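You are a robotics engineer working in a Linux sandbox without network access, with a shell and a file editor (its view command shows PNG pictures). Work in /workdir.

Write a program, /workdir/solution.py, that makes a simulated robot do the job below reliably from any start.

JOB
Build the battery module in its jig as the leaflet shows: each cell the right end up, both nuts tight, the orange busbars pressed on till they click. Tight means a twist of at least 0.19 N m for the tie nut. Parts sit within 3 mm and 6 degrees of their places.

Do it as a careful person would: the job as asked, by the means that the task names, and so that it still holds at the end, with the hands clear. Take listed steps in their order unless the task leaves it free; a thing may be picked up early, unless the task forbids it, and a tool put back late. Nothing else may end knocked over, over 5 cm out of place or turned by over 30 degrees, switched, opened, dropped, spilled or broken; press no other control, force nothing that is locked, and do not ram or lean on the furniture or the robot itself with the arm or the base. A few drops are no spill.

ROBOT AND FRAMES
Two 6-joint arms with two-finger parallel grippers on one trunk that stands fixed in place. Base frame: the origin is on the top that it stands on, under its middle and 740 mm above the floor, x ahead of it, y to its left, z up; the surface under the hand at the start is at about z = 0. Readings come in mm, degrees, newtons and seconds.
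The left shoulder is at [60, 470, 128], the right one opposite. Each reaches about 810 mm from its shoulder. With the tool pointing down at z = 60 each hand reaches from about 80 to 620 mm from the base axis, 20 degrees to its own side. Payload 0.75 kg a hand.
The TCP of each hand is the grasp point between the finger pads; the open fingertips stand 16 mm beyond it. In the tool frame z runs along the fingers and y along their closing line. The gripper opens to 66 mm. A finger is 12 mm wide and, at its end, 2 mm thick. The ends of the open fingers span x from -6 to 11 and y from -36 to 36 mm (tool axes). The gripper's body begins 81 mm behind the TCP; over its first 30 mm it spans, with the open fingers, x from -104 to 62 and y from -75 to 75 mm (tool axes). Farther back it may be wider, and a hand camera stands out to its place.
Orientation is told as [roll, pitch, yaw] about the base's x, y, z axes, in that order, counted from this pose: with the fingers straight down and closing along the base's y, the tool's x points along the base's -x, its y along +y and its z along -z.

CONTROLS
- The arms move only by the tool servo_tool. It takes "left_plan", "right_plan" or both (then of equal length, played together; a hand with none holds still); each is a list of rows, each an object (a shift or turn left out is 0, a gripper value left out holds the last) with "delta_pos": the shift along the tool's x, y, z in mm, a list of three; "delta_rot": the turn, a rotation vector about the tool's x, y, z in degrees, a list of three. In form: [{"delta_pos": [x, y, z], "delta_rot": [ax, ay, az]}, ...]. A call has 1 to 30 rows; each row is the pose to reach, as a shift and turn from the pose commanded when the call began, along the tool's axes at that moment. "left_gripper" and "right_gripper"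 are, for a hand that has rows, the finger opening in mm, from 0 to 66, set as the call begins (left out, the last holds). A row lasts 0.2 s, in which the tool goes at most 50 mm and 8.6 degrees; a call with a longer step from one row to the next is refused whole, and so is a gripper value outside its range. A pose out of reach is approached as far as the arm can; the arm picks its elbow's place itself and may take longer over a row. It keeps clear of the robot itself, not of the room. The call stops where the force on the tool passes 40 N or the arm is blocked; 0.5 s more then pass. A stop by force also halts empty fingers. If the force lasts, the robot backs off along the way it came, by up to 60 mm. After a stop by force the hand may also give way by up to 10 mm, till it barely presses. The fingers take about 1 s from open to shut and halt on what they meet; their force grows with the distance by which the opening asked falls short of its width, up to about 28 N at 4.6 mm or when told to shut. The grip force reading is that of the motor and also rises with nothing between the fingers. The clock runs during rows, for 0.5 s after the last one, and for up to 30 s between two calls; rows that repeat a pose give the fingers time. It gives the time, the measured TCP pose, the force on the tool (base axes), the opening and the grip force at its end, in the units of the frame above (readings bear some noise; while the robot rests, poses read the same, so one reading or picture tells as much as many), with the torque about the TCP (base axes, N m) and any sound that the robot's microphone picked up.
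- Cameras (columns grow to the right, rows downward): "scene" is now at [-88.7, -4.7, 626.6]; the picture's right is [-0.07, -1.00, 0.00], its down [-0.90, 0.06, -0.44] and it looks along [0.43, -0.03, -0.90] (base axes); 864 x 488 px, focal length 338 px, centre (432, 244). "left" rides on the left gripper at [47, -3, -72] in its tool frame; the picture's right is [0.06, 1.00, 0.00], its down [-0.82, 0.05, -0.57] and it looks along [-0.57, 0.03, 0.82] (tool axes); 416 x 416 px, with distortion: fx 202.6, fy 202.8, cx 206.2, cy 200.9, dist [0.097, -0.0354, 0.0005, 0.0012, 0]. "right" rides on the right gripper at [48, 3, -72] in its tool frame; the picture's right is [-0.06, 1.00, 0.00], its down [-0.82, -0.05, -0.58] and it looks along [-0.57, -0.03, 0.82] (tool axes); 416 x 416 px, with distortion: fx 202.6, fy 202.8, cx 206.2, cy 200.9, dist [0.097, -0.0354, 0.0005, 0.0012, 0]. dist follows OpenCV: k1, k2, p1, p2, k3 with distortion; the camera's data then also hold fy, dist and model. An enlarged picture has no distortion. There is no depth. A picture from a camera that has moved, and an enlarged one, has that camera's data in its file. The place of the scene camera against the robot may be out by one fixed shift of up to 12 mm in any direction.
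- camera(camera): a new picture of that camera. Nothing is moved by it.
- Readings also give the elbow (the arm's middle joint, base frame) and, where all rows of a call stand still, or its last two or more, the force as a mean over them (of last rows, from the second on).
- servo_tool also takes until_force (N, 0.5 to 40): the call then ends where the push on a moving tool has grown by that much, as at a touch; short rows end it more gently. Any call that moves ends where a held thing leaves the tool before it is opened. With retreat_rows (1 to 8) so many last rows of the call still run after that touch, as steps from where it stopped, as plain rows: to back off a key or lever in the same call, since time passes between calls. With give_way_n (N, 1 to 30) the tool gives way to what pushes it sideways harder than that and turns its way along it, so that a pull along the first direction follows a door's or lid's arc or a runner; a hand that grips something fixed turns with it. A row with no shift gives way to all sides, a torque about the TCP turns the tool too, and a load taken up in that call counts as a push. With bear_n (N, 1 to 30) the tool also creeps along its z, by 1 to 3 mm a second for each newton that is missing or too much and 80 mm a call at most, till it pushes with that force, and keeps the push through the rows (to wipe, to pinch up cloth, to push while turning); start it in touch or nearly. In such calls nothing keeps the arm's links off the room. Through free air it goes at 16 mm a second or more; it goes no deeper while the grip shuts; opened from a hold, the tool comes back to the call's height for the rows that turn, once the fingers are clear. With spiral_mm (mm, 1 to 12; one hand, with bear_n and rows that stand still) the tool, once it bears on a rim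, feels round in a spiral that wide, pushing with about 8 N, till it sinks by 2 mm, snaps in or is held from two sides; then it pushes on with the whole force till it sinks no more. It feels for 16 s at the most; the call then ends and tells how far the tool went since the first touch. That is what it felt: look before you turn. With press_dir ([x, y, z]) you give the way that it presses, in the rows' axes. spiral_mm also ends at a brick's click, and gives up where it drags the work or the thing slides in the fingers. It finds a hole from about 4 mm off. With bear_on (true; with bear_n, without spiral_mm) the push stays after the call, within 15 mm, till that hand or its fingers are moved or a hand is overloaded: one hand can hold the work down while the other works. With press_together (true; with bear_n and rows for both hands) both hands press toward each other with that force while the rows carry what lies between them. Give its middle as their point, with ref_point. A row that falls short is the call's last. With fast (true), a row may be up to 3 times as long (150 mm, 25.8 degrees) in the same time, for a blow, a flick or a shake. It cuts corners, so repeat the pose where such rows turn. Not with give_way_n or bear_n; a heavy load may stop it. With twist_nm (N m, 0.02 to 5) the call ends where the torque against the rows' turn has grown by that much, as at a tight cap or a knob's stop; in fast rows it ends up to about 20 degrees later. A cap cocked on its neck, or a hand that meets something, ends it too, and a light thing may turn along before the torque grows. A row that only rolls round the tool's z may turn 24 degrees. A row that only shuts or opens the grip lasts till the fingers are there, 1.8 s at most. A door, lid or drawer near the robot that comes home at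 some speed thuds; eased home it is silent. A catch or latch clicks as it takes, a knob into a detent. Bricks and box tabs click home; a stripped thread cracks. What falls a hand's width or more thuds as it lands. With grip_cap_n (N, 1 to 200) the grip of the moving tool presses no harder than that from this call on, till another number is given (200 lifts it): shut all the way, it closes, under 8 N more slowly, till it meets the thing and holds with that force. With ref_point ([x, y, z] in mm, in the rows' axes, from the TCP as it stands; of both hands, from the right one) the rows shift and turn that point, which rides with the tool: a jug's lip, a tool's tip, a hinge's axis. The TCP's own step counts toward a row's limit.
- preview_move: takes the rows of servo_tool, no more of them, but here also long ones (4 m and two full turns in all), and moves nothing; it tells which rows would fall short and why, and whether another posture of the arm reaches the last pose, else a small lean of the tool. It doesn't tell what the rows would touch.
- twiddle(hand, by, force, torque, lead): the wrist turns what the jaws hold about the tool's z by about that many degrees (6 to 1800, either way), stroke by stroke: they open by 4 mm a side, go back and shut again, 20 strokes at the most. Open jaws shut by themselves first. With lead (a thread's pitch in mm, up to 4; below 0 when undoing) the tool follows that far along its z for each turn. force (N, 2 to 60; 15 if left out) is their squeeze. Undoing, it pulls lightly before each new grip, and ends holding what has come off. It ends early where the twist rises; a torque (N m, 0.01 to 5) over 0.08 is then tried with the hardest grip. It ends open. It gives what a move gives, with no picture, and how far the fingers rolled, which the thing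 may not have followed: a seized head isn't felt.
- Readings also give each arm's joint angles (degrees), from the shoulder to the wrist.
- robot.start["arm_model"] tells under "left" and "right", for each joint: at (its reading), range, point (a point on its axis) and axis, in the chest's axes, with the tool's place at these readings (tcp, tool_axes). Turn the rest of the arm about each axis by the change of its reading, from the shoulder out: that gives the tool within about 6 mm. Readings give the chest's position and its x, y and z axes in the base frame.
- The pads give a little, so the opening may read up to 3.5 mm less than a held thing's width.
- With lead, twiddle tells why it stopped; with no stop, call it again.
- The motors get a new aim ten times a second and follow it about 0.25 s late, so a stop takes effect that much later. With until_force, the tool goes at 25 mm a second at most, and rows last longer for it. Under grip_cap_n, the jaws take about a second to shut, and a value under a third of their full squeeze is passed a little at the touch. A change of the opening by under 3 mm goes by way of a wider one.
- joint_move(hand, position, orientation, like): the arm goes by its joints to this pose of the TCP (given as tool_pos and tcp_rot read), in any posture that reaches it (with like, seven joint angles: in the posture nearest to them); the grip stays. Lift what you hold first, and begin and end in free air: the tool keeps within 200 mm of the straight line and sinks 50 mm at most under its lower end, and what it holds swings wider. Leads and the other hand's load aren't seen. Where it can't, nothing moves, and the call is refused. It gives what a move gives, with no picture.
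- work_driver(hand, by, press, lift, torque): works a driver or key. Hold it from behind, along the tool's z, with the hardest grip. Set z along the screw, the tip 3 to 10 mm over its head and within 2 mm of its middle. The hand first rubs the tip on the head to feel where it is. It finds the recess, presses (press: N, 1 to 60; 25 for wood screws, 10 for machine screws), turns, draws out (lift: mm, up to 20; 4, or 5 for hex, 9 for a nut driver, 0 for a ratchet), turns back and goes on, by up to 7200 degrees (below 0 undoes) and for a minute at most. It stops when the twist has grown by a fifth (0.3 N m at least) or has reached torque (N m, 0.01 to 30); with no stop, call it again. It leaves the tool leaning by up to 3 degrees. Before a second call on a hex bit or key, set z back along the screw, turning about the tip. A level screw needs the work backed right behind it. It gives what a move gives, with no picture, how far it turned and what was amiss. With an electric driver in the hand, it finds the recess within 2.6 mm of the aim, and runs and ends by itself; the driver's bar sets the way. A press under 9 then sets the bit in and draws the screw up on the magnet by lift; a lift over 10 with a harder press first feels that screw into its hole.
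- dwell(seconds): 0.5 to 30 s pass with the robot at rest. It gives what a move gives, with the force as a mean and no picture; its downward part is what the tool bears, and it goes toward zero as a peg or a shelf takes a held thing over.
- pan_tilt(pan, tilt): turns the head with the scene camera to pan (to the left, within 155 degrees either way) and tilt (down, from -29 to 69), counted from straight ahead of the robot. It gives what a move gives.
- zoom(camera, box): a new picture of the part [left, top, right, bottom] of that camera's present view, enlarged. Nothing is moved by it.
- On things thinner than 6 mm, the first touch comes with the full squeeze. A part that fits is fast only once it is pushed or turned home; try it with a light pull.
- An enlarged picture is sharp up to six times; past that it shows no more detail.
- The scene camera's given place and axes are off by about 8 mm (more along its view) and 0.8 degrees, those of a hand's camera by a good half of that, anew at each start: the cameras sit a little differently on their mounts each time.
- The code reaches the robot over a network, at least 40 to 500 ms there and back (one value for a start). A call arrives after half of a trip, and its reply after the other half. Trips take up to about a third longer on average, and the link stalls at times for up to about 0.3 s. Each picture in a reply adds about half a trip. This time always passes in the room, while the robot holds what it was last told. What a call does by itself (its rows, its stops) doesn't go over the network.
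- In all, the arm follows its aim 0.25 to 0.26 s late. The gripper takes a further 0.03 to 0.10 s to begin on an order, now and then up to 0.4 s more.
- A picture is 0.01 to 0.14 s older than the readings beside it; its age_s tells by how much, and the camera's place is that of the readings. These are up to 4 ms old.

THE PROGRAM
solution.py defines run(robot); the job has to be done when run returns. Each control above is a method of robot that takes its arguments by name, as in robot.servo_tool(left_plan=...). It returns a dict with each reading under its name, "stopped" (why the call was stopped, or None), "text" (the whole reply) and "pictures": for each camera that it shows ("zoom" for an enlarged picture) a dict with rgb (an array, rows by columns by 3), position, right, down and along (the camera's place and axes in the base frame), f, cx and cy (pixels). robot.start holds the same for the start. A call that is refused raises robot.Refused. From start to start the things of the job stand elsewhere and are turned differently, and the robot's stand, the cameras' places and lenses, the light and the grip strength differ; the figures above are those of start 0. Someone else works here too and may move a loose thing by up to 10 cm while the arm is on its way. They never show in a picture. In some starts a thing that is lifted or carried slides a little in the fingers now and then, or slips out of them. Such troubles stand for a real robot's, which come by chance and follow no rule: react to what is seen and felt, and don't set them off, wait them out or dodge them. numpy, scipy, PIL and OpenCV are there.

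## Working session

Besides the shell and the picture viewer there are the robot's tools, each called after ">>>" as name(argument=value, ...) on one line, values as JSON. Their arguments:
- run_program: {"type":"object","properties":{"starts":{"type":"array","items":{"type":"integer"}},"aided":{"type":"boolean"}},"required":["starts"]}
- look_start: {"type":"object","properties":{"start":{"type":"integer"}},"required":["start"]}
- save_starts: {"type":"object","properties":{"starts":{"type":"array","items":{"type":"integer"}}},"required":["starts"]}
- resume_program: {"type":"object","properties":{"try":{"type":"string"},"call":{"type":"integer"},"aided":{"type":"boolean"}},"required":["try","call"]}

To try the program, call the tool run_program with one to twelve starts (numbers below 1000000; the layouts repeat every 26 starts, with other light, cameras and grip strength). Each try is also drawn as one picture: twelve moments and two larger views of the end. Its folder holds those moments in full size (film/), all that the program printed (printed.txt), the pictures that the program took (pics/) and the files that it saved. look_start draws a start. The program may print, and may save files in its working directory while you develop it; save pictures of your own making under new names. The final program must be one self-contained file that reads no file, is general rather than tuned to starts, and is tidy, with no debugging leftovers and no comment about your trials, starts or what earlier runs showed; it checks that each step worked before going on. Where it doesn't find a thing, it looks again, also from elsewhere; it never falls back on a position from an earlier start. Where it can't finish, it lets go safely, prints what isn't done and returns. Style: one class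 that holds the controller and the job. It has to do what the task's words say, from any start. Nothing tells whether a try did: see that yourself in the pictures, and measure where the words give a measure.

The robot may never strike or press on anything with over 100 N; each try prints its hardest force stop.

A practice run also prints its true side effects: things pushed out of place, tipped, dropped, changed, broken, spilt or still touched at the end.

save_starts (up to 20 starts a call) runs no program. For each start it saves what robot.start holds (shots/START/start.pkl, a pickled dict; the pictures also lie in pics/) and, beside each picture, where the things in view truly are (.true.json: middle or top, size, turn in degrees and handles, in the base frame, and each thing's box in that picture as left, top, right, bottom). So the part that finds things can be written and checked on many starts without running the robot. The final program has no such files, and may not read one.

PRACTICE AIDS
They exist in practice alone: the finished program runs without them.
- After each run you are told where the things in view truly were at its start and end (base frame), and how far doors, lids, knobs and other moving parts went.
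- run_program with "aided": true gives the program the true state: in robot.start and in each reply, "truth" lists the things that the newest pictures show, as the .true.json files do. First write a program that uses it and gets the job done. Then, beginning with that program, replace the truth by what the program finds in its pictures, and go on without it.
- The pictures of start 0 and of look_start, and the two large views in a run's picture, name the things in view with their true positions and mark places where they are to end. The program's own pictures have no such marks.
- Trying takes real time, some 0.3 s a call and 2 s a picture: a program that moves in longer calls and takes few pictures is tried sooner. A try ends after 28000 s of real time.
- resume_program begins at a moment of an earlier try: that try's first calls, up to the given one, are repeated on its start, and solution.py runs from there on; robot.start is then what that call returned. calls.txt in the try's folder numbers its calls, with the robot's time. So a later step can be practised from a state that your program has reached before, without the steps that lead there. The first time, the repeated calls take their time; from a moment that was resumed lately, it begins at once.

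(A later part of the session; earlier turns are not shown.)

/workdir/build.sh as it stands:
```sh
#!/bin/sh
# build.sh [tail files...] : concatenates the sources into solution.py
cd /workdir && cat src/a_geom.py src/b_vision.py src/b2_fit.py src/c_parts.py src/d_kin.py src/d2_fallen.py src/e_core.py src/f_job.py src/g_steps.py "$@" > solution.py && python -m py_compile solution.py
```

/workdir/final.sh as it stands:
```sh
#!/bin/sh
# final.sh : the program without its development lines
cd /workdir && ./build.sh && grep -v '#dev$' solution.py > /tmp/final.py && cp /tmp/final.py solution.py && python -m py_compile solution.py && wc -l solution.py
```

```bash
cd /workdir && cp -r src old/src_058 && ./final.sh && awk 'length>120' solution.py; grep -n "note\|checkpoint\|open(\|truth\|#dev" solution.py; grep -n "^class \|^def " solution.py | wc -l; grep -n "^class " solution.py; sed -n 1,380p solution.py
```

```text
1732 solution.py
78
807:class Assembler:
"""Builds the battery module in its jig, in the leaflet's order.

Every part has a model of its edges.  One Kalman filter holds the poses of the parts and the errors
of the arms and cameras, and each picture corrects it by matching those edges.  The arms are steered
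joint by joint, with a lead that takes up their friction.  Lengths are in mm, angles in degrees.
"""
import itertools
import re
from collections import Counter
from types import SimpleNamespace as Record

import cv2
import numpy as np
from scipy.spatial import ConvexHull
from scipy.spatial.transform import Rotation

X, Y, Z = np.eye(3)
DOWN = np.diag([-1.0, 1.0, -1.0])  # the tool's axes at roll = pitch = yaw = 0
RAD = np.pi / 180


# ---------------------------------------------------------------- poses (4 x 4 matrices)

def norm(v):
    return float(np.linalg.norm(v))


def skew(v):
    return np.array([[0, -v[2], v[1]], [v[2], 0, -v[0]], [-v[1], v[0], 0.0]])


def rot(vector):
    angle = norm(vector)
    K = skew(vector) / max(angle, 1e-12)
    return np.eye(3) + np.sin(angle * RAD) * K + (1 - np.cos(angle * RAD)) * K @ K


def pose(at=(0, 0, 0), axes=None, yaw=0.0):
    T = np.eye(4)
    T[:3, :3] = rot(yaw * Z) if axes is None else axes
    T[:3, 3] = at
    return T


def inv(T):
    return pose(-T[:3, :3].T @ T[:3, 3], T[:3, :3].T)


def apply(T, points):
    return np.asarray(points, float) @ T[:3, :3].T + T[:3, 3]


def nudge(T, step):
    """T shifted by step[:3] and turned about its own origin by step[3:], in the outer axes."""
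    return pose(T[:3, 3] + step[:3], rot(step[3:]) @ T[:3, :3])


def gap(A, B):
    """The step that nudges B onto A."""
    turn = Rotation.from_matrix(A[:3, :3] @ B[:3, :3].T).as_rotvec(degrees=True)
    return np.r_[A[:3, 3] - B[:3, 3], turn]


def lever(arm):
    """Turns a step about one point into the same step about a point that lies `arm` further."""
    L = np.eye(6)
    L[:3, 3:] = -skew(arm) * RAD
    return L


def turned(R):
    """Turns a step into other axes."""
    return np.kron(np.eye(2), R)


def raised(T, height):
    return pose(T[:3, 3] + height * Z, T[:3, :3])


def heading(v):
    return float(np.degrees(np.arctan2(v[1], v[0])))


def wrap(angle):
    return (angle + 180.0) % 360.0 - 180.0


def lean(T):
    """The angle between the z axis of T and the upright."""
    return float(np.degrees(np.arccos(np.clip(T[2, 2], -1, 1))))


# ---------------------------------------------------------------- edge models
# A row of a model: point, direction, own side, the face's normal, the other face's normal (only for
# an edge that counts as an outline), tint, the least cosine at which the face can be seen, and whether
# the edge is sure to show.

LIGHT, DARK, RED, WARM, GREEN = range(5)  # what an edge's own side has more of


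def edge_rows(points, along, inward, face, other, tint, least=0.12):
    n = len(points)
    vectors = [np.broadcast_to(v, (n, 3)) for v in (points, along, inward, face, other)]
    return np.hstack(vectors + [np.tile([tint, least, 1.0], (n, 1))])


def faint(rows):
    return np.c_[rows[:, :17], np.zeros(len(rows))]


def line(a, b, inward, face, tint, other=(0, 0, 0), step=3.0):
    a, b = np.array(a, float), np.array(b, float)
    n = max(2, round(norm(b - a) / step))
    return edge_rows(a + np.outer((np.arange(n) + 0.5) / n, b - a), (b - a) / norm(b - a), inward, face, other, tint)


def ring(centre, r, tint, n=20, face=Z, rim=False, least=0.12, own=-1):
    """The edge of a disc, or with no face that of a flank; as a rim, it counts only where it is an outline."""
    a = np.arange(n) * 2 * np.pi / n
    out = np.c_[np.cos(a), np.sin(a), 0 * a]
    face = out if face is None else face
    return edge_rows(np.array(centre) + r * out, np.cross(Z, out), own * out, face, out * rim, tint, least)


def top(x, y, z, tint, sides='xXyY', step=3.0):
    """The edges of a rectangle that faces up; x and X name its low and high side in x."""
    ends = {'x': ((x[0], y[0]), (x[0], y[1]), X), 'X': ((x[1], y[0]), (x[1], y[1]), -X),
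            'y': ((x[0], y[0]), (x[1], y[0]), Y), 'Y': ((x[0], y[1]), (x[1], y[1]), -Y)}
    return np.vstack([line((*a, z), (*b, z), inward, Z, tint, step=step) for a, b, inward in map(ends.get, sides)])


def outline(x, y, z, tint, skip='', step=3.0):
    """The outline of a box, without the edges of the faces named in skip."""
    span, axes, names, rows = (x, y, z), np.eye(3), ('xX', 'yY', 'zZ'), []
    for k, i, j in ((0, 1, 2), (1, 2, 0), (2, 0, 1)):
        for a, b in ((0, 0), (0, 1), (1, 0), (1, 1)):
            if names[i][a] not in skip and names[j][b] not in skip:
                ends = [axes[i] * span[i][a] + axes[j] * span[j][b] + axes[k] * end for end in span[k]]
                one, two = axes[i] * (2 * a - 1), axes[j] * (2 * b - 1)
                rows.append(line(*ends, -(one + two), one, tint, two, step))
    return np.vstack(rows)


def box(x, y, z):
    return np.array([(a, b, c) for a in x for b in y for c in z], float)


def cylinder(x, r, z):
    return np.array([(x + r * np.cos(a), r * np.sin(a), c) for a in np.arange(12) * np.pi / 6 for c in z])


def model(edges, solids, flanks=(), marks=(), bevel=0.15):
    """Edges, convex solids (as corners), flanks of upright cylinders as (x, radius, heights, tint),
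    and marks that tell its ends apart, as (points, whether they are red)."""
    return Record(rows=np.vstack(edges), flanks=flanks, marks=marks, bevel=bevel, corners=np.vstack(solids),
                  planes=[np.unique(ConvexHull(s).equations.round(5), axis=0) for s in solids])


def hidden(shape, eye, points, grow):
    """Which points lie behind the shape's solids (grown by so many mm), seen from the eye."""
    result = np.zeros(len(points), bool)
    for planes in shape.planes:
        rate = (points - eye) @ planes[:, :3].T
        t = (grow - planes[:, :3] @ eye - planes[:, 3]) / np.where(abs(rate) < 1e-9, 1e-9, rate)
        result |= np.where(rate < 0, t, 0.0).max(1) < np.where(rate >= 0, t, 1.0).min(1)
    return result


def depth_in(shape, points):
    """How deep each point lies in the shape's solids; below zero outside them."""
    return np.max([-(points @ planes[:, :3].T + planes[:, 3]).max(1) for planes in shape.planes], axis=0)


def facing(shape, eye):
    """Point, direction, own side, tint and sureness of the edge samples that the shape shows to the eye."""
    rows = shape.rows
    sight = eye - rows[:, :3]
    sight /= np.linalg.norm(sight, axis=1, keepdims=True)
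    one, two = (sight * rows[:, 9:12]).sum(1), (sight * rows[:, 12:15]).sum(1)
    is_outline = (one * two < 0) & (np.minimum(abs(one), abs(two)) > 0.03)
    found = [rows[np.where(rows[:, 12:15].any(1), is_outline, one > rows[:, 16])]]
    for x, r, heights, tint in shape.flanks:
        away = eye[:2] - (x, 0)
        for side in (-1, 1) if norm(away) > 1.8 * r else ():
            out = rot((heading(away) + side * np.arccos(r / norm(away)) / RAD) * Z)[:, 0]
            found.append(faint(edge_rows(x * X + r * out + np.outer(heights, Z), Z, -out, out, 0.0, tint)))
    rows = np.vstack(found)
    rows = rows[(rows[:, 16] > 0.5) | ~hidden(shape, eye, rows[:, :3], -0.6)]
    return rows[:, :3], rows[:, 3:6], rows[:, 6:9], rows[:, 15].astype(int), rows[:, 17] > 0


# ---------------------------------------------------------------- pictures

def tints(rgb):
    """How light, dark, red, warm and green the colours are."""
    r, g, b = rgb[..., 0], rgb[..., 1], rgb[..., 2]
    total = r + g + b + 30.0
    light = np.log(total)
    return np.stack([light, -light, 2.5 * (r - g) / total, 2.5 * (r - b) / total, 2.0 * (2 * g - r - b) / total], -1)


def camera_pose(picture):
    axes = np.array([picture[k] for k in ('right', 'down', 'along')], float).T
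    return pose(picture['position'], Rotation.from_matrix(axes).as_matrix())


def make_view(picture):
    """A picture without distortion, made ready for matching."""
    rgb = cv2.GaussianBlur(picture['rgb'].astype(np.float32), (0, 0), 0.6)
    return Record(rgb=rgb, tints=tints(rgb), size=np.array(rgb.shape[1::-1]), f=picture['f'],
                  centre=np.array([picture['cx'], picture['cy']]) - 0.5, told=camera_pose(picture))


def project(view, points):
    """Pixels of points that are given in the camera's axes."""
    return points[..., :2] / np.maximum(points[..., 2:], 1.0) * view.f + view.centre


def in_picture(view, points, margin=3):
    pixels = project(view, points)
    return (points[..., 2] > 10) & (pixels > margin).all(-1) & (pixels < view.size - 1 - margin).all(-1)


def pixels_at(view, layer, points):
    """What a layer of a view holds at some points in the camera's axes."""
    u = np.clip(np.rint(project(view, points)).astype(int), 0, view.size - 1)
    return layer[u[..., 1], u[..., 0]]


def frame_around(view, points, most):
    """A box of the view's own shape around points in the camera's axes, enlarging by `most` at the most."""
    pixels = np.clip(project(view, points), 0, view.size)
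    low, high = pixels.min(0), pixels.max(0)
    size = view.size * np.clip(((high - low) / view.size).max(), 1 / most, 1.0)
    corner = np.clip((low + high - size) / 2, 0, view.size - size)
    return [int(v) for v in np.r_[corner, corner + size]]


def edge_normals(view, points, along, inward):
    """Unit normals of edges in the picture, pointing to their own side."""
    pixels = project(view, points)
    step = project(view, points + 0.1 * along) - pixels
    normals = step[:, ::-1] * (1, -1) / (np.linalg.norm(step, axis=1, keepdims=True) + 1e-12)
    return normals * np.sign(((project(view, points + 0.1 * inward) - pixels) * normals).sum(1))[:, None]


def contrast(view, pixels, normals, tint, width):
    """For each set of pixels, how clearly the picture has the expected edges there."""
    def tint_at(spots):
        u = np.clip(np.rint(spots).astype(int), 0, view.size - 1)
        return view.tints[u[..., 1], u[..., 0], tint]
    return np.clip(tint_at(pixels + width * normals) - tint_at(pixels - width * normals), -0.1, 0.3).mean(-1)


def find_edges(view, pixels, normals, tint, reach):
    """Offsets of the three clearest fitting edges along each normal (nan where there is none)."""
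    def colours(spots):
        u = spots.astype(np.float32)
        return cv2.remap(view.rgb, u[..., 0], u[..., 1], cv2.INTER_LINEAR, borderMode=cv2.BORDER_REPLICATE)
    steps = np.arange(-reach - 3.0, reach + 3.1, 0.5)
    spots = pixels[:, None] + normals[:, None] * steps[None, :, None]
    side = normals[:, None, ::-1] * (0.8, -0.8)
    rgb = (colours(spots) + colours(spots + side) + colours(spots - side)) / 3
    own = np.take_along_axis(tints(rgb), tint[:, None, None], 2)[..., 0]
    rise = own[:, 6:] - own[:, :-6]
    peak = np.zeros_like(rise, bool)
    peak[:, 1:-1] = (rise[:, 1:-1] >= rise[:, :-2]) & (rise[:, 1:-1] > rise[:, 2:])
    score = np.where(peak & (rise > 0.08), rise, 0.0)
    best = np.argsort(-score, axis=1)[:, :3]
    strength = np.take_along_axis(score, best, 1)
    # The exact place is where the colour itself changes fastest.
    rows = np.arange(len(pixels))[:, None]
    swing = rgb[rows, best + 6] - rgb[rows, best]
    near = np.clip(best[..., None] + np.arange(-1, 8), 1, len(steps) - 2)
    slope = ((rgb[rows[..., None], near + 1] - rgb[rows[..., None], near - 1]) * swing[:, :, None]).sum(3)
    weight = np.maximum(slope - 0.5 * slope.max(2, keepdims=True), 0.0) + 1e-9
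    return np.where(strength > 0.3 * strength[:, :1], (weight * steps[near]).sum(2) / weight.sum(2), np.nan)


def search_table(view, camera, shape, level, area, yaws, grid=2.0):
    """Places where a shape may stand at a level within an area, best first, as (score, pose)."""
    rows = shape.rows
    rows = rows[(abs(rows[:, 5]) < 0.1) & (rows[:, 11] + rows[:, 14] > 0.5) & (rows[:, 17] > 0)]  # level, on top, sure
    rows = rows[np.linspace(0, len(rows) - 1, min(len(rows), 110)).astype(int)]
    pad = int(np.linalg.norm(rows[:, :2], axis=1).max() / grid) + 2
    xs, ys = (np.arange(low - pad * grid, high + pad * grid, grid) for low, high in area)
    nx, ny = len(xs) - 2 * pad, len(ys) - 2 * pad
    layers, slopes = {}, {}

    def slope(height, tint, sector):
        if (height, tint) not in layers:
            points = apply(inv(camera), np.stack(np.meshgrid(xs, ys, [level + height], indexing='ij'), -1)[:, :, 0])
            u = project(view, points).astype(np.float32)
            smooth = cv2.GaussianBlur(view.tints[..., tint], (0, 0), max(0.3, 0.4 * grid * view.f / camera[2, 3]))
            flat = cv2.remap(smooth, u[..., 0], u[..., 1], cv2.INTER_LINEAR, borderMode=cv2.BORDER_REPLICATE)
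            layers[height, tint] = np.float32(np.gradient(flat)) * 2 * in_picture(view, points)
        if (height, tint, sector) not in slopes:
            gx, gy = layers[height, tint]
            c, s = np.float32(np.cos(sector * np.pi / 8)), np.float32(np.sin(sector * np.pi / 8))
            slopes[height, tint, sector] = np.clip(c * gx + s * gy - 0.5 * abs(s * gx - c * gy), -0.05, 0.25)
        return slopes[height, tint, sector]

    best, best_yaw = np.full((nx, ny), -1.0, np.float32), np.zeros((nx, ny))
    for yaw in yaws:
        R, score = rot(yaw * Z), np.zeros((nx, ny), np.float32)
        for row in rows:
            i, j = np.rint((R @ row[:3])[:2] / grid).astype(int) + pad
            score += slope(round(row[2]), int(row[15]), round(heading(R @ row[6:9]) / 22.5) % 16)[i:i + nx, j:j + ny]
        best_yaw[score > best] = yaw
        best = np.maximum(best, score)
    peaks = np.argwhere(best == cv2.dilate(best, np.ones((9, 9), np.uint8)))
    peaks = peaks[np.argsort(-best[tuple(peaks.T)])[:24]]
    return [(best[i, j] / len(rows) / 0.25, pose((xs[i + pad], ys[j + pad], level), yaw=best_yaw[i, j]))
            for i, j in peaks]


def pixel_rates(view, points, origin):
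    """How the pixels of a body's points move with a step of the body about its origin."""
    x, y, z = points.T
    by_point = view.f / z[:, None, None] * np.stack([np.c_[z / z, 0 * z, -x / z], np.c_[0 * z, z / z, -y / z]], 1)
    return np.concatenate([by_point, np.cross((points - origin)[:, None], by_point) * RAD], 2)


def rough_step(view, samples, start, cov):
    """The likely step from start that lays the edges best onto the picture, by a narrowing random search."""
    points, along, inward, tint, _ = (part[::len(part) // 120 + 1] for part in samples)
    points, R = apply(start, points), start[:3, :3]
    normals, pixels = edge_normals(view, points, along @ R.T, inward @ R.T), project(view, points)
    root = np.linalg.cholesky(cov)
    rates = pixel_rates(view, points, start[:3, 3]) @ root
    across = np.einsum('ni,nij->nj', normals, rates)
    power, axes = np.linalg.eigh(across.T @ across / len(points))
    spread, rates = np.sqrt(np.maximum(power, 1e-9)), rates @ axes
    if spread.max() < 1.0:
        return np.zeros(6)
    random = np.random.default_rng(0)
    draws = 1.4 * random.normal(size=(4000 if spread.max() > 5 else 800, 6)) * np.minimum(spread / 3, 1)
    draws[0] = 0
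    for width in (4.0, 3.0, 2.5, 2.0, 1.5)[0 if spread.max() > 5 else 2:]:
        moved = pixels + (draws @ rates.reshape(-1, 6).T).reshape(len(draws), -1, 2)
        best = draws[np.argsort(0.001 * (draws ** 2).sum(1) - contrast(view, moved, normals, tint, width))[:30]]
        jitter = random.normal(size=(900, 6)) * np.minimum(0.5 * width / spread, 0.5)
        draws = np.vstack([best, np.repeat(best, 30, axis=0) + jitter])
    return root @ axes @ best[0]


def fit_pose(view, samples, start, cov, bevel):
    """Fits a body's pose in the camera's axes, given its expected pose and that pose's covariance.

    Gives the step from start, what the picture alone says about that step (information and pull), and
    the share of the sure edge samples that found their edge.  As the light on its bevels makes a body look
    a little fatter or thinner, a common offset of its edges is fitted too.
    """
    points, along, inward, tint, sure = samples
    step, stiffness = rough_step(view, samples, start, cov), np.linalg.inv(cov)
    tolerance = max(1.0, 0.35 * view.f / np.median(apply(start, points)[:, 2]))
    swell = 0.0
    for reach in tolerance * np.array([4.0, 3.0, 2.0, 2.0]):
        T = nudge(start, step)
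        seen, R = apply(T, points), T[:3, :3]
        normals = edge_normals(view, seen, along @ R.T, inward @ R.T)
        rates = np.einsum('ni,nij->nj', normals, pixel_rates(view, seen, T[:3, 3]))
        by_swell = view.f / seen[:, 2]
        offsets = np.nan_to_num(find_edges(view, project(view, seen), normals, tint, reach), nan=99.0)
        offsets += (rates @ step)[:, None]
        for _ in range(4):
            misses = offsets - (rates @ step + by_swell * swell)[:, None]
            nearest = np.arange(len(misses)), abs(misses).argmin(1)
            miss, offset = misses[nearest], offsets[nearest]
            weight = np.maximum(1 - (miss / reach) ** 2, 0) ** 2 * min(1.0, 80 / len(miss)) / (0.5 * tolerance) ** 2
            to_swell = weight * by_swell / (weight @ by_swell ** 2 + 1 / bevel ** 2)
            weighted = weight[:, None] * (rates - np.outer(by_swell, to_swell @ rates))
            information, pull = weighted.T @ rates, weighted.T @ offset
            step = np.linalg.solve(information + stiffness, pull)
            swell = to_swell @ (offset - rates @ step)
    hit, lengthwise = abs(miss) < tolerance, abs(along[:, 0]) > 0.7
    shares = [hit[group].mean() + 0.2 for group in (sure & lengthwise, sure & ~lengthwise) if group.sum() > 5]
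    return Record(step=step, information=information, pull=pull, share=min([hit[sure].mean()] + shares),
                  surprise=np.sqrt(step @ stiffness @ step))
```

```bash
cd /workdir && sed -n 380,810p solution.py
```

```text
# ---------------------------------------------------------------- the parts
# A part's origin is under its middle; x runs from the jig's red end to its black end.

JIG_TOP, HOLDER_TOP, SOCKET_FLOOR, SHOULDER, STUD_TOP = 10.0, 22.0, 4.0, 65.0, 93.0
COLUMNS, ROWS, STUDS = (np.arange(6) - 2.5) * 26.0, (-18.0, 18.0), (-106.0, 106.0)
FOOT = 120.0  # the radius of an arm's foot
CELL_LENGTH, PLATE_HEIGHT, UPPER_HEIGHT, NUT_HEIGHT, BUSBAR_HEIGHT = 70.0, 42.0, 14.0, 17.0, 24.0
SOCKETS = [(x, y) for x in COLUMNS for y in ROWS]


def jig_model():
    red, black = ((-129.7, -122), (-14, 14), (10, 20.5)), ((122, 129.7), (-14, 14), (10, 20.5))
    edges = [top((-135.2, 135.2), (-51.2, 51.2), JIG_TOP, LIGHT, step=4),
             outline(*red, RED, 'X', 2), outline(*black, DARK, 'x', 2)]
    edges += [ring((x, y, 13.2), 2.1, DARK, 8, least=0.49) for x in (-126, 126) for y in (-42, 42)]
    guides = [box((x - 9, x + 9), y, (10, 20)) for x in (-66, 66) for y in ((-40, -31), (31, 40))]
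    return model(edges, [box((-136, 136), (-52, 52), (0, JIG_TOP)), box(*red), box(*black)] + guides)


def lower_model():
    body = (-80, 80), (-30.5, 30.5), (0, HOLDER_TOP)
    red, black = ((-120, -80), (-15, 15), (0, 21)), ((80, 120), (-15, 15), (0, 21))
    edges = [outline(*body, DARK), outline(*red, RED, 'X', 2), outline(*black, DARK, 'x')]
    for x, y in SOCKETS:
        edges += [ring((x, y, HOLDER_TOP), 12.3, DARK, 14), ring((x, y, 4.1), 4.9, WARM, 8, least=0.88)]
    posts = [cylinder(x, r, z) for x in STUDS for r, z in ((6, (21, SHOULDER)), (3, (SHOULDER, STUD_TOP)))]
    tab = box((84, 90, 96, 116), (-11, -5, 5, 11), (21,))
    marks = [(tab * (-1, 1, 1), True), (tab, False)]
    return model(edges, [box(*body), box(*red), box(*black)] + posts, marks=marks)


def upper_model():
    body, tabs = ((-80, 80), (-30.5, 30.5)), ((-120, 120), (-15, 15))
    edges = [top(*body, UPPER_HEIGHT, LIGHT, 'yY'), top((-120, -82), tabs[1], UPPER_HEIGHT, LIGHT, 'xyY'),
             top((82, 120), tabs[1], UPPER_HEIGHT, LIGHT, 'XyY')]
    edges += [top(body[0], y, UPPER_HEIGHT, LIGHT, 'xX') for y in ((-30, -16), (16, 30))]
    edges += [ring((x, y, UPPER_HEIGHT), 5.4, DARK, 12) for x, y in SOCKETS]
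    edges += [ring((x, 0, UPPER_HEIGHT), 3.4, DARK, 10) for x in STUDS]
    return model(edges, [box(*body, (0, UPPER_HEIGHT)), box(*tabs, (0, UPPER_HEIGHT))])


def cell_model(plus_up):
    """A cell as it stands; its plus end has a red cap."""
    flank = np.arange(1.5, 69, 2.5)
    cap = flank > 60 if plus_up else flank < 10
    if plus_up:
        edges = [ring((0, 0, 69.3), 10.45, RED, 28, rim=True), ring((0, 0, 69.8), 4.4, LIGHT, 16),
                 faint(ring((0, 0, 0.5), 10.4, GREEN, 28, -Z, True))]
    else:
        edges = [ring((0, 0, 69.7), 10.45, GREEN, 28, rim=True), ring((0, 0, 70), 8.6, GREEN, 24, own=1),
                 faint(ring((0, 0, 1.3), 10.4, RED, 28, -Z, True))]
    flanks = [(0, 10.5, flank[cap], RED), (0, 10.5, flank[~cap], GREEN)]
    return model(edges, [cylinder(0, 10.5, (0.5, 69.5))], flanks, [(cylinder(0, 7.5, (69.5,)), plus_up)])


def plate_model():
    """The plate has a pink pad on each side."""
    face = (-98.4, 98.4), (-5.5, 5.5), PLATE_HEIGHT - 0.2, LIGHT
    edges = [top(*face, 'yY'), top(*face, 'xX', 1.5)]
    for side in (-1, 1):
        edges += [line((-75, 6 * side, 1.8), (75, 6 * side, 1.8), Z, side * Y, RED)]
        edges += [line((x, 6 * side, 4), (x, 6 * side, 38), -np.sign(x) * X, side * Y, RED, step=2)
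                  for x in (-78.3, 78.3)]
    return model(edges, [box((-98.5, 98.5), (-5.6, 5.6), (0, PLATE_HEIGHT))], bevel=1.0)


def nut_model():
    """The nut's knurled body stands on a narrow collar; its faces are brighter than its flanks."""
    edges = [ring((0, 0, 16.7), 12.7, WARM, 36, rim=True), ring((0, 0, 5.7), 12.7, WARM, 36, -Z, True),
             ring((0, 0, 16.15), 3.3, DARK, 12), ring((0, 0, 0.85), 3.3, DARK, 12, -Z, least=0.3),
             faint(ring((0, 0, 16.3), 12.7, LIGHT, 36, None, least=0.2))]
    for r, z in ((12.7, 6.1), (6.8, 0.3)):
        edges.append(faint(ring((0, 0, z), r, LIGHT, 36, None, least=0.65)))
        edges[-1][:, 9:12] = (edges[-1][:, 9:12] - Z) / np.sqrt(2)
    solids = [cylinder(0, 12.7, (6, NUT_HEIGHT)), cylinder(0, 7, (0, 6))]
    return model(edges, solids, [(0, 12.7, np.arange(7.5, 16, 1.5), WARM)])


def busbar_model():
    """The busbar's sheet stands on four pegs and has a handle."""
    sheet, handle = ((-23.9, 23.9), (-26.9, 26.9), (5, 9.7)), ((-6.8, 6.8), (-17.8, 17.8), (9.7, BUSBAR_HEIGHT))
    pegs = box((-17, 17), (-22, 22), (0, 5))
    return model([outline(*sheet, RED, step=2), faint(outline(*handle, RED, 'z'))], [box(*sheet), box(*handle), pegs])


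def finger_model(opening):
    """The two wedge-shaped fingers and the hand behind them, in the tool's frame."""
    edges = []
    solids = [box((-30, 33), (-75, 75), (-111, -81)), box((-35, 35), (-40, 40), (-230, -111)),
              box((-104, -35), (-28, 28), (-165, -85))]
    for side in (-1, 1):
        def at(x, y, back):
            return x, side * (opening / 2 + y), 16.0 - back
        edges += [line(at(7.9, 1.8, 0), at(14.9, 16.1, 34), -Z - X, -Z, DARK, step=1.5),
                  line(at(-2.0, 0, 0), at(-14.3, 3.4, 34), side * Y, -Z, DARK, step=1.5),
                  line(at(-1.0, 0, 0), at(6.9, 0, 0), side * Y, -Z, DARK, step=1.0)]
        wedge = [at(x, y, 0) for x in (-2, 7.9) for y in (0, 1.8)]
        wedge += [at(x, y, 52) for x in (-20.8, 18.7) for y in (5.2, 23.6)]
        solids += [np.array(wedge), np.array([at(x, y, b) for x in (-27, 33) for y in (6, 27) for b in (54, 97)])]
    return model(edges, solids)


def leaflet_model():
    """The leaflet's stand, with its origin in the middle of its foot; it leans back along x."""
    edges = [line((0, -210, 0), (0, 210, 0), X, Z, LIGHT, step=8)]
    edges += [line((3, y, 4), (40, y, 61), -np.sign(y) * Y, Z, LIGHT) for y in (-214, 214)]
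    return model(edges, [np.array([(x, y, z) for x, z in ((0, 0), (165, 253), (330, 0)) for y in (-214, 214)])])


def stand_model(cells=()):
    """The robot's pole, the feet of its arms, and the tray around some cells that stand at these points."""
    solids = [cylinder(0, 50, (0, 20)), cylinder(0, 35, (0, 600))]
    solids += [cylinder(60, r, (0, z)) + y * Y for y in (-470, 470) for r, z in ((FOOT, 20), (108, 70), (70, 190))]
    if len(cells):
        near = cells[np.linalg.norm(cells - np.median(cells, axis=0), axis=1) < 110]
        solids += [np.vstack([cylinder(0, 30, (0, 24)) + cell * (1, 1, 0) for cell in near])] if len(near) else []
    return model([ring((0, 0, 0), 45, DARK)], solids)


MODELS = dict(leaflet=leaflet_model(), stand=stand_model(), jig=jig_model(), lower=lower_model(), upper=upper_model(),
              plus=cell_model(True), minus=cell_model(False), plate=plate_model(), nut=nut_model(),
              busbar=busbar_model())


def sought(level, yaws, grid, slack, rock, floor=-99.0):
    """A kind of part rests at a level, give or take `slack` mm and `rock` degrees; below `floor` it is hidden."""
    spin = 20.0 if len(yaws) > 1 else 0.0
    return dict(level=level, yaws=yaws, grid=grid, floor=floor, resting=[30.0, 30.0, slack, rock, rock, spin])


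def held(width, opening, pad, top, mass, grips, spins):
    """The fingers close along the part's y at the height `pad`.

    A grip is a tilt of the hand and a shift from the part's middle, both toward the camera; the first is the best.
    """
    return dict(width=width, opening=opening, pad=pad, top=top, mass=mass, grips=grips, spins=spins)


def fitted(approach, mouth, stages, play, ends=(0,), rest=0.0, give=5.0, proud=4.0, free=6.0):
    """Heights over the seat: where the part arrives, where it may catch, where it is lowered to, where it rests.

    At its mouth, the points `ends` along its underside have to be right within `play` mm.
    A part has caught on something if it seems `give` mm too high on its way down, or `proud` mm in the end.
    The fingers open by `free` mm to let it go.
    """
    return dict(approach=approach, mouth=mouth, stages=stages, play=play, keys=box(ends, (0,), (0,)), rest=rest,
                give=give, proud=proud, free=free)


def rolling(colour, righting):
    """A round part may fall over; it is then found by its colour, which is one of colour_masks.

    It is stood up by grips that are given as (cost, tilt of the hand against its axis, pad),
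    those that suit a lying part best coming first.
    """
    return dict(colour=colour, righting=righting)


ANY_SPIN = range(0, 360, 20)
CENTRED = [(tilt, 0) for tilt in (8, 0, 14, 20, 26, 32)]
ANYWHERE = [(tilt, shift) for shift in (0, -25, 25) for tilt, _ in CENTRED]
BETWEEN_POSTS = [(12, 0), (6, 0), (17, 0), (12, -20), (12, -35), (22, -35), (6, 18), (0, 30), (-8, 38)]
CELL = Record(**sought(4, [0], 1.0, 0.4, 1.0, 28.0), **held(21, 33, 59, CELL_LENGTH, 0.05, CENTRED, ANY_SPIN),
              **fitted(82, 18, (10, -3), 0.7, proud=8.0),
              **rolling(0, [(0, 58, 59), (0, 35, 59), (0, 10, 59), (1, 70, 59), (3, 78, 59), (2, 58, 45), (12, 140, 12)]
                        + [(9 + (pad != 35), tilt, pad) for pad in (35, 55, 15) for tilt in (90, -90)]))
NUT = Record(**sought(0, [0], 1.0, 0.2, 0.2), **held(26, 38, 11, NUT_HEIGHT, 0, [(0, 0)], ANY_SPIN),
             **fitted(40, 14, (12, 10, 8, 3), 0.5, rest=6.0),
             **rolling(2, [(0, 48, 11), (0, 35, 11), (0, 20, 11), (0, 138, 6.5), (36, 90, 11), (36, -90, 11),
                           (50, 180, 8)]))
KINDS = dict(  # in the order in which they are sought
    jig=Record(**sought(0, range(-130, -49, 2), 2.0, 0.2, 0.05)),
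    leaflet=Record(**sought(0, range(-30, 31, 2), 4.0, 6.0, 1.0)),
    lower=Record(**sought(0, range(0, 360, 3), 2.0, 0.2, 0.1), **held(61, 66, 11, HOLDER_TOP, 0.1, BETWEEN_POSTS, (0,)),
                 **fitted(45, 10, (3, 0, -3), 1.0, (-100, 100), give=8.0)),
    upper=Record(**sought(0, range(0, 180, 3), 2.0, 0.2, 0.1),
                 **held(61, 66, 9, UPPER_HEIGHT, 0.05, ANYWHERE, (0, 180)),
                 **fitted(50, 28, (22, 10, -3), 0.8, STUDS, proud=5.0)),
    plus=CELL,
    minus=CELL,
    plate=Record(**sought(0, range(0, 180, 3), 2.0, 0.2, 0.2),
                 **held(12, 30, 37, PLATE_HEIGHT, 0.1, ANYWHERE, (0, 180)),
                 **fitted(82, 52, (37, 21), 0.8, (-85, 85), free=4.0)),
    busbar=Record(**sought(5, range(0, 180, 6), 2.0, 1.5, 3.0), **held(36, 47, 18, BUSBAR_HEIGHT, 0, CENTRED, (0, 180)),
                  **fitted(30, 5, (-3, -8, -14, -20), 0.8, (-13, 13), free=30.0)),
    nut=NUT)


def places(name, kind, on, spots):
    return [Record(name=name, kind=kind, on=on, seat=pose(spot)) for spot in spots]


LEAFLET = (places('the lower holder', 'lower', 'jig', [JIG_TOP * Z])
           + places('a minus-up cell', 'minus', 'lower', box(COLUMNS[4::-2], ROWS, [SOCKET_FLOOR]))
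           + places('a plus-up cell', 'plus', 'lower', box(COLUMNS[5::-2], ROWS, [SOCKET_FLOOR]))
           + places('the cooling plate', 'plate', 'lower', [HOLDER_TOP * Z])
           + places('the upper holder', 'upper', 'lower', [SHOULDER * Z])
           + places('a tie nut', 'nut', 'upper', box(STUDS[::-1], [0], [UPPER_HEIGHT]))
           + places('a busbar', 'busbar', 'upper', box((-52, 0, 52), [0], [UPPER_HEIGHT - 4.5])))
PITCH, STROKE = 1.0, 170.0  # of the nuts' thread, and of the wrist that turns them
TIGHT = 0.4  # N m as read, which includes the wrist's friction


# ---------------------------------------------------------------- the arms

JOINTS = [0, 1, 3, 4, 5, 6]  # the entries of a joint reading that move
# How far each joint trails its aim, to begin with, by the terms of lag_terms; and how unsure that is.
LAG = np.array([[0, 0, 0.16, 0], [0.09, 0.18, 0.21, 0.1], [0, 0.1, 0.15, 0.05],
                [0, 0, 0.17, 0], [0, 0, 0.2, 0], [0, 0, 0.2, 0]])
LAG_DOUBT = np.array([[0.05, 0, 0.05, 0], [0.3, 0.05, 0.1, 0.03], [0.3, 0.1, 0.1, 0.03],
                      [0.05, 0.3, 0.05, 0], [0.1, 0.5, 0.05, 0], [0.05, 0, 0.05, 0]])
LEAN_BACK = 14.0  # of the left upper arm, which has a wall behind it
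LEAST_BEND = 22.0  # of the elbow
PAD = np.array([2.5, 0.0, 10.0])  # where the fingers hold, in the tool's frame
CREEP, SLIDE = [0.3, 0.1, 0.3, 0.15, 0.7, 0.15], [4.0, 0.3, 4.0, 0.7, 8.0, 0.7]  # how a load may move in the fingers
WOBBLE = np.array([0.7, 0.7, 0.7, 0.25, 0.25, 0.25])  # the part of the tool's error that changes with the posture
WOBBLE_RANGE = 250.0  # over so long a move it changes
FARTHEST = 660.0  # that a hand may go ahead or to the side; the table stands in a corner of the room
CLEAR_HEIGHT = 125.0  # above everything that stands on the table
AWKWARD = 14.0  # a strain from which on a small part is first brought nearer
TRIES = 10
LEAST_SHARE = 0.5  # of a body's edges that a picture has to show
SURE_GRADE = 1.2  # of 2 at best, for a part that is found; a poorer likeness is the last resort


def make_chain(description, chest, lean_back):
    def column(key):
        return np.array(description[key], float)[JOINTS]
    low, high = column('range').T + [[3.0], [-3.0]]
    low[1:3] = -lean_back, LEAST_BEND
    axes = Rotation.from_matrix(np.array(description['tool_axes']).T).as_matrix()
    return Record(rest=column('at'), low=low, high=high, points=column('point') + chest,
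                  axes=column('axis') / np.linalg.norm(column('axis'), axis=1, keepdims=True),
                  tool=pose(np.add(description['tcp'], chest), axes))


def forward(chain, q):
    """The tool's pose at these joint angles, and its step for a degree of each joint."""
    T, points, axes = np.eye(4), [], []
    for point, axis, angle in zip(chain.points, chain.axes, q - chain.rest):
        points.append(apply(T, point))
        axes.append(T[:3, :3] @ axis)
        R = rot(axis * angle)
        T = T @ pose(point - R @ point, R)
    T = T @ chain.tool
    return T, np.c_[np.cross(axes, T[:3, 3] - points) * RAD, axes].T


def lag_terms(chain, q, ways, mass):
    """What a joint's lag is made of: a constant, the weight it bears, and friction, which grows with that weight."""
    T, rates = forward(chain, q)
    weight = sum(share * (lever(-back * T[:3, 2]) @ rates)[2] for share, back in ((0.3, 200), (1.0, 110), (mass, 0)))
    weight = weight / (100 * RAD) - 1.2 * np.sin((q[1] + 11.3) * RAD) * (np.arange(6) == 1)
    return np.c_[np.ones(6), weight, ways, ways * abs(weight)]


def inverse(chain, goal, q):
    """Joint angles near q that bring the tool as near to the goal as the joints' ranges let it come."""
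    for _ in range(25):
        T, rates = forward(chain, q)
        miss, free = gap(goal, T), np.ones(6, bool)
        for _ in range(2):
            step = np.linalg.solve((rates * free).T @ (rates * free) + 1e-3 * np.eye(6), (rates * free).T @ miss)
            free &= ~((q <= chain.low) & (step < 0) | (q >= chain.high) & (step > 0))
        q = np.clip(q + step / max(1.0, abs(step).max() / 15), chain.low, chain.high)
        if abs(step).max() < 2e-3:
            break
    return q


def posture(chain, goal):
    """Joint angles for a goal, with the elbow up and the wrist not flipped."""
    q = np.array([0.0, 15.0, 80.0, 0.0, 85.0, 0.0])
    now, wanted = (heading(apply(T, -200 * Z) - chain.points[0]) for T in (forward(chain, q)[0], goal))
    q[0] = wrap(wanted - now) * chain.axes[0, 2]
    T, rates = forward(chain, q)
    q[5] = wrap(heading(goal[:3, 1]) - heading(T[:3, 1])) * rates[5, 5]
    return inverse(chain, goal, np.clip(q, chain.low, chain.high))


def straight(chain, q, goal, pace):
    """Joint angles along a straight move, `pace` mm apart at most."""
    start = forward(chain, q)[0]
    step, path = gap(goal, start), [q]
    count = int(max(norm(step[:3]) / pace, norm(step[3:]) / 4)) + 1
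    for share in np.arange(1, count + 1) / count:
        path.append(inverse(chain, nudge(start, share * step), path[-1]))
    return path[1:]


def swing(chain, start, end, underside):
    """Joint angles along a free move on which the points `underside` sink no lower than at its ends."""
    def lowest(T):
        return apply(T, underside)[:, 2].min()
    A, B = forward(chain, start)[0], forward(chain, end)[0]
    count = int(max(norm(A[:3, 3] - B[:3, 3]) / 30, abs(end - start).max() / 6)) + 1
    path = []
    for share in np.arange(1, count + 1) / count:
        q = start + share * (end - start)
        T = forward(chain, q)[0]
        path.append(inverse(chain, raised(T, (1 - share) * lowest(A) + share * lowest(B) - lowest(T)), q))
    return path


def within_steps(chain, aims):
    """The joint aims that follow the first, with more put in where a row would be too long."""
    filled = []
    for before, after in zip(aims, aims[1:]):
        step = gap(forward(chain, after)[0], forward(chain, before)[0])
        count = int(max(norm(step[:3]) / 46, norm(step[3:]) / 8)) + 1
        filled += [before + (after - before) * k / count for k in range(1, count + 1)]
    return filled


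def read_pose(reply, name):
    axes = Rotation.from_euler('xyz', reply[name + '_tcp_rot'], degrees=True).as_matrix() @ DOWN
    return pose(reply[name + '_tool_pos'], axes)


def row(shift=(0, 0, 0), turn=(0, 0, 0)):
    return {'delta_pos': [float(v) for v in shift], 'delta_rot': [float(v) for v in turn]}


def hand_pose(at, yaw, tilt=0.0):
    """The tool at a point with its camera toward yaw; a tilt leans the wrist toward that side."""
    return pose(at, rot((yaw + 180) * Z) @ DOWN @ rot(-tilt * Y))


def grip_pose(kind, side, tilt=0.0, shift=0.0):
    """The tool in the frame of a part that it holds.  A nut has to be on the tool's own axis."""
    return pose(yaw=side) @ hand_pose((shift, 0, KINDS[kind].pad), 0, tilt) @ pose(-PAD * (kind != 'nut', 1, 1))


def finger_points(opening):
    """Points on the backs of the two fingers, in the tool's frame."""
    wedge = [(3 + x * (5 + 0.28 * back), 1.8 + 0.42 * back, 16 - back) for x in (-1, 0, 1) for back in range(0, 53, 13)]
    points = np.vstack([wedge, box((-27, -7, 13, 33), (6, 27), (-38, -58))]) + opening / 2 * Y
    return np.vstack([points, points * (1, -1, 1)])


def is_small(part):
    return np.ptp(part.shape.corners[:, 0]) < 60


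HAND = np.array([(x, y, -81.0) for x in (-104, -80, -55, -30, 0, 30, 62) for y in (-75, -50, -25, 0, 25, 50, 75)]
                + [(x, y, -60.0) for x in (35, 62) for y in (-15, 15)]
                + [(x, y, -38.0) for x in (-27, 33) for y in (-60, 60)]
                + [(x, y, z) for x in (-45, 45) for y in (-45, 45) for z in (-130.0, -180.0, -230.0)])


# ---------------------------------------------------------------- cells and nuts that have fallen
# A fallen part's x axis points upward.  A clue is a view with its camera's pose and its blurred colour masks.

def colour_masks(view):
    """Where a view is green, red and brassy."""
    red, warm, green = (view.tints[..., tint] for tint in (RED, WARM, GREEN))
    return np.dstack([(green > 0.3) & (red < 0), red > 0.4, (warm > 0.2) & (red > -0.2) & (red < 0.55 * warm)])


def colours_at(clues, points):
    return sum(pixels_at(clue.view, clue.colours, apply(clue.inward, points)) for clue in clues)


def at_rest(kind, tilt):
    """A tilted part on the table, with its middle over the origin."""
    axes = rot(-tilt * Y)
    return pose(-axes[:, 2] * (1, 1, 0) * KINDS[kind].top / 2 - (MODELS[kind].corners @ axes[2]).min() * Z, axes)


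def search_cell(clues, near):
    """The middle and the axis of the cell that best covers the green and red of some clues, near a point."""
    random, stations = np.random.default_rng(0), np.linspace(-31, 31, 8)
    draws = np.c_[near + random.uniform(-50, 50, (100000, 3)), random.normal(size=(100000, 3))]
    for spread in (5.0, 3.0, 2.0, 1.0, 0.5, 0.0):
        draws[:, 3:] /= np.linalg.norm(draws[:, 3:], axis=1, keepdims=True)
        colours = colours_at(clues, draws[:, None, :3] + stations[:, None] * draws[:, None, 3:])
        best = draws[np.argsort(-colours[:, :-1, 0].sum(1) - 2 * colours[:, -1, 1])[:60]]
        draws = np.repeat(best, 150, axis=0) + spread * random.normal(size=(9000, 6)) * np.repeat([1, 0.04], 3)
    return best[0, :3], best[0, 3:]


def search_nut(clues, spot):
    """How a nut rests on a spot, going by its edges, its plain top face and the side on which its collar is."""
    shape, face = MODELS['nut'], np.vstack([cylinder(0, r, [NUT_HEIGHT]) for r in np.arange(5.5, 11)])

    def tints_at(clue, T, points):
        return pixels_at(clue.view, clue.view.tints, apply(clue.inward @ T, points))

    def graded(tilt, yaw):
        rest, shares, mottles = at_rest('nut', tilt), [], []
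        T = pose(spot, yaw=yaw) @ rest
        for clue in clues:
            start, axes = clue.inward @ T, turned(clue.inward[:3, :3])
            *samples, sure = facing(shape, inv(start)[:3, 3])
            cov = axes @ np.diag(np.square([2.5, 2.5, 0.5, 1, 1, 8])) @ axes.T
            fit = fit_pose(clue.view, [*samples, sure | True], start, cov, shape.bevel)
            T = inv(clue.inward) @ nudge(start, fit.step)
            shares.append(fit.share)
            mottles.append(tints_at(clue, T, face)[:, LIGHT].std())
        foot = T @ inv(rest)
        foot = pose(np.r_[foot[:2, 3], spot[2]], yaw=heading(foot[:3, 0]))
        return np.mean(shares) - 1.5 * min(mottles) * (tilt < 90), foot @ rest

    def collar_shows(T):
        collar, body, warmth = cylinder(0, 5.0, (1.0, 2.0)), Record(planes=shape.planes[:1]), [0.0]
        for clue in clues:
            eye = inv(clue.inward @ T)[:3, 3]
            warmth += list(tints_at(clue, T, collar[~hidden(body, eye, 2 * collar - eye, 1.0)])[:, WARM])
        return np.mean(warmth)
    rests = [(0, 0), (180, 0)] + [(tilt, yaw) for tilt in (40, 68, 90) for yaw in range(0, 360, 20)]
    T = max((graded(*rest) for rest in rests), key=lambda result: result[0])[1]
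    return max((T, T @ pose(23 * Z, rot(180 * X))), key=collar_shows) if 80 < lean(T) < 100 else T


def righting_grips(kind):
    """Cost and grip for each way of taking a fallen part."""
    return [(cost, pose(yaw=180 * (tilt < 0)) @ hand_pose((0, 0, pad), 0, tilt) @ pose(-PAD))
            for cost, tilt, pad in KINDS[kind].righting]


def tilt_after(grip):
    """The tilt at which a part that is held in this way is set down."""
    return 0 if lean(grip) > 98 else 90 if lean(grip) > 20 else 180


class Assembler:
    """Estimates where everything is, steers the arms and does the job."""

    def __init__(self, robot):
```

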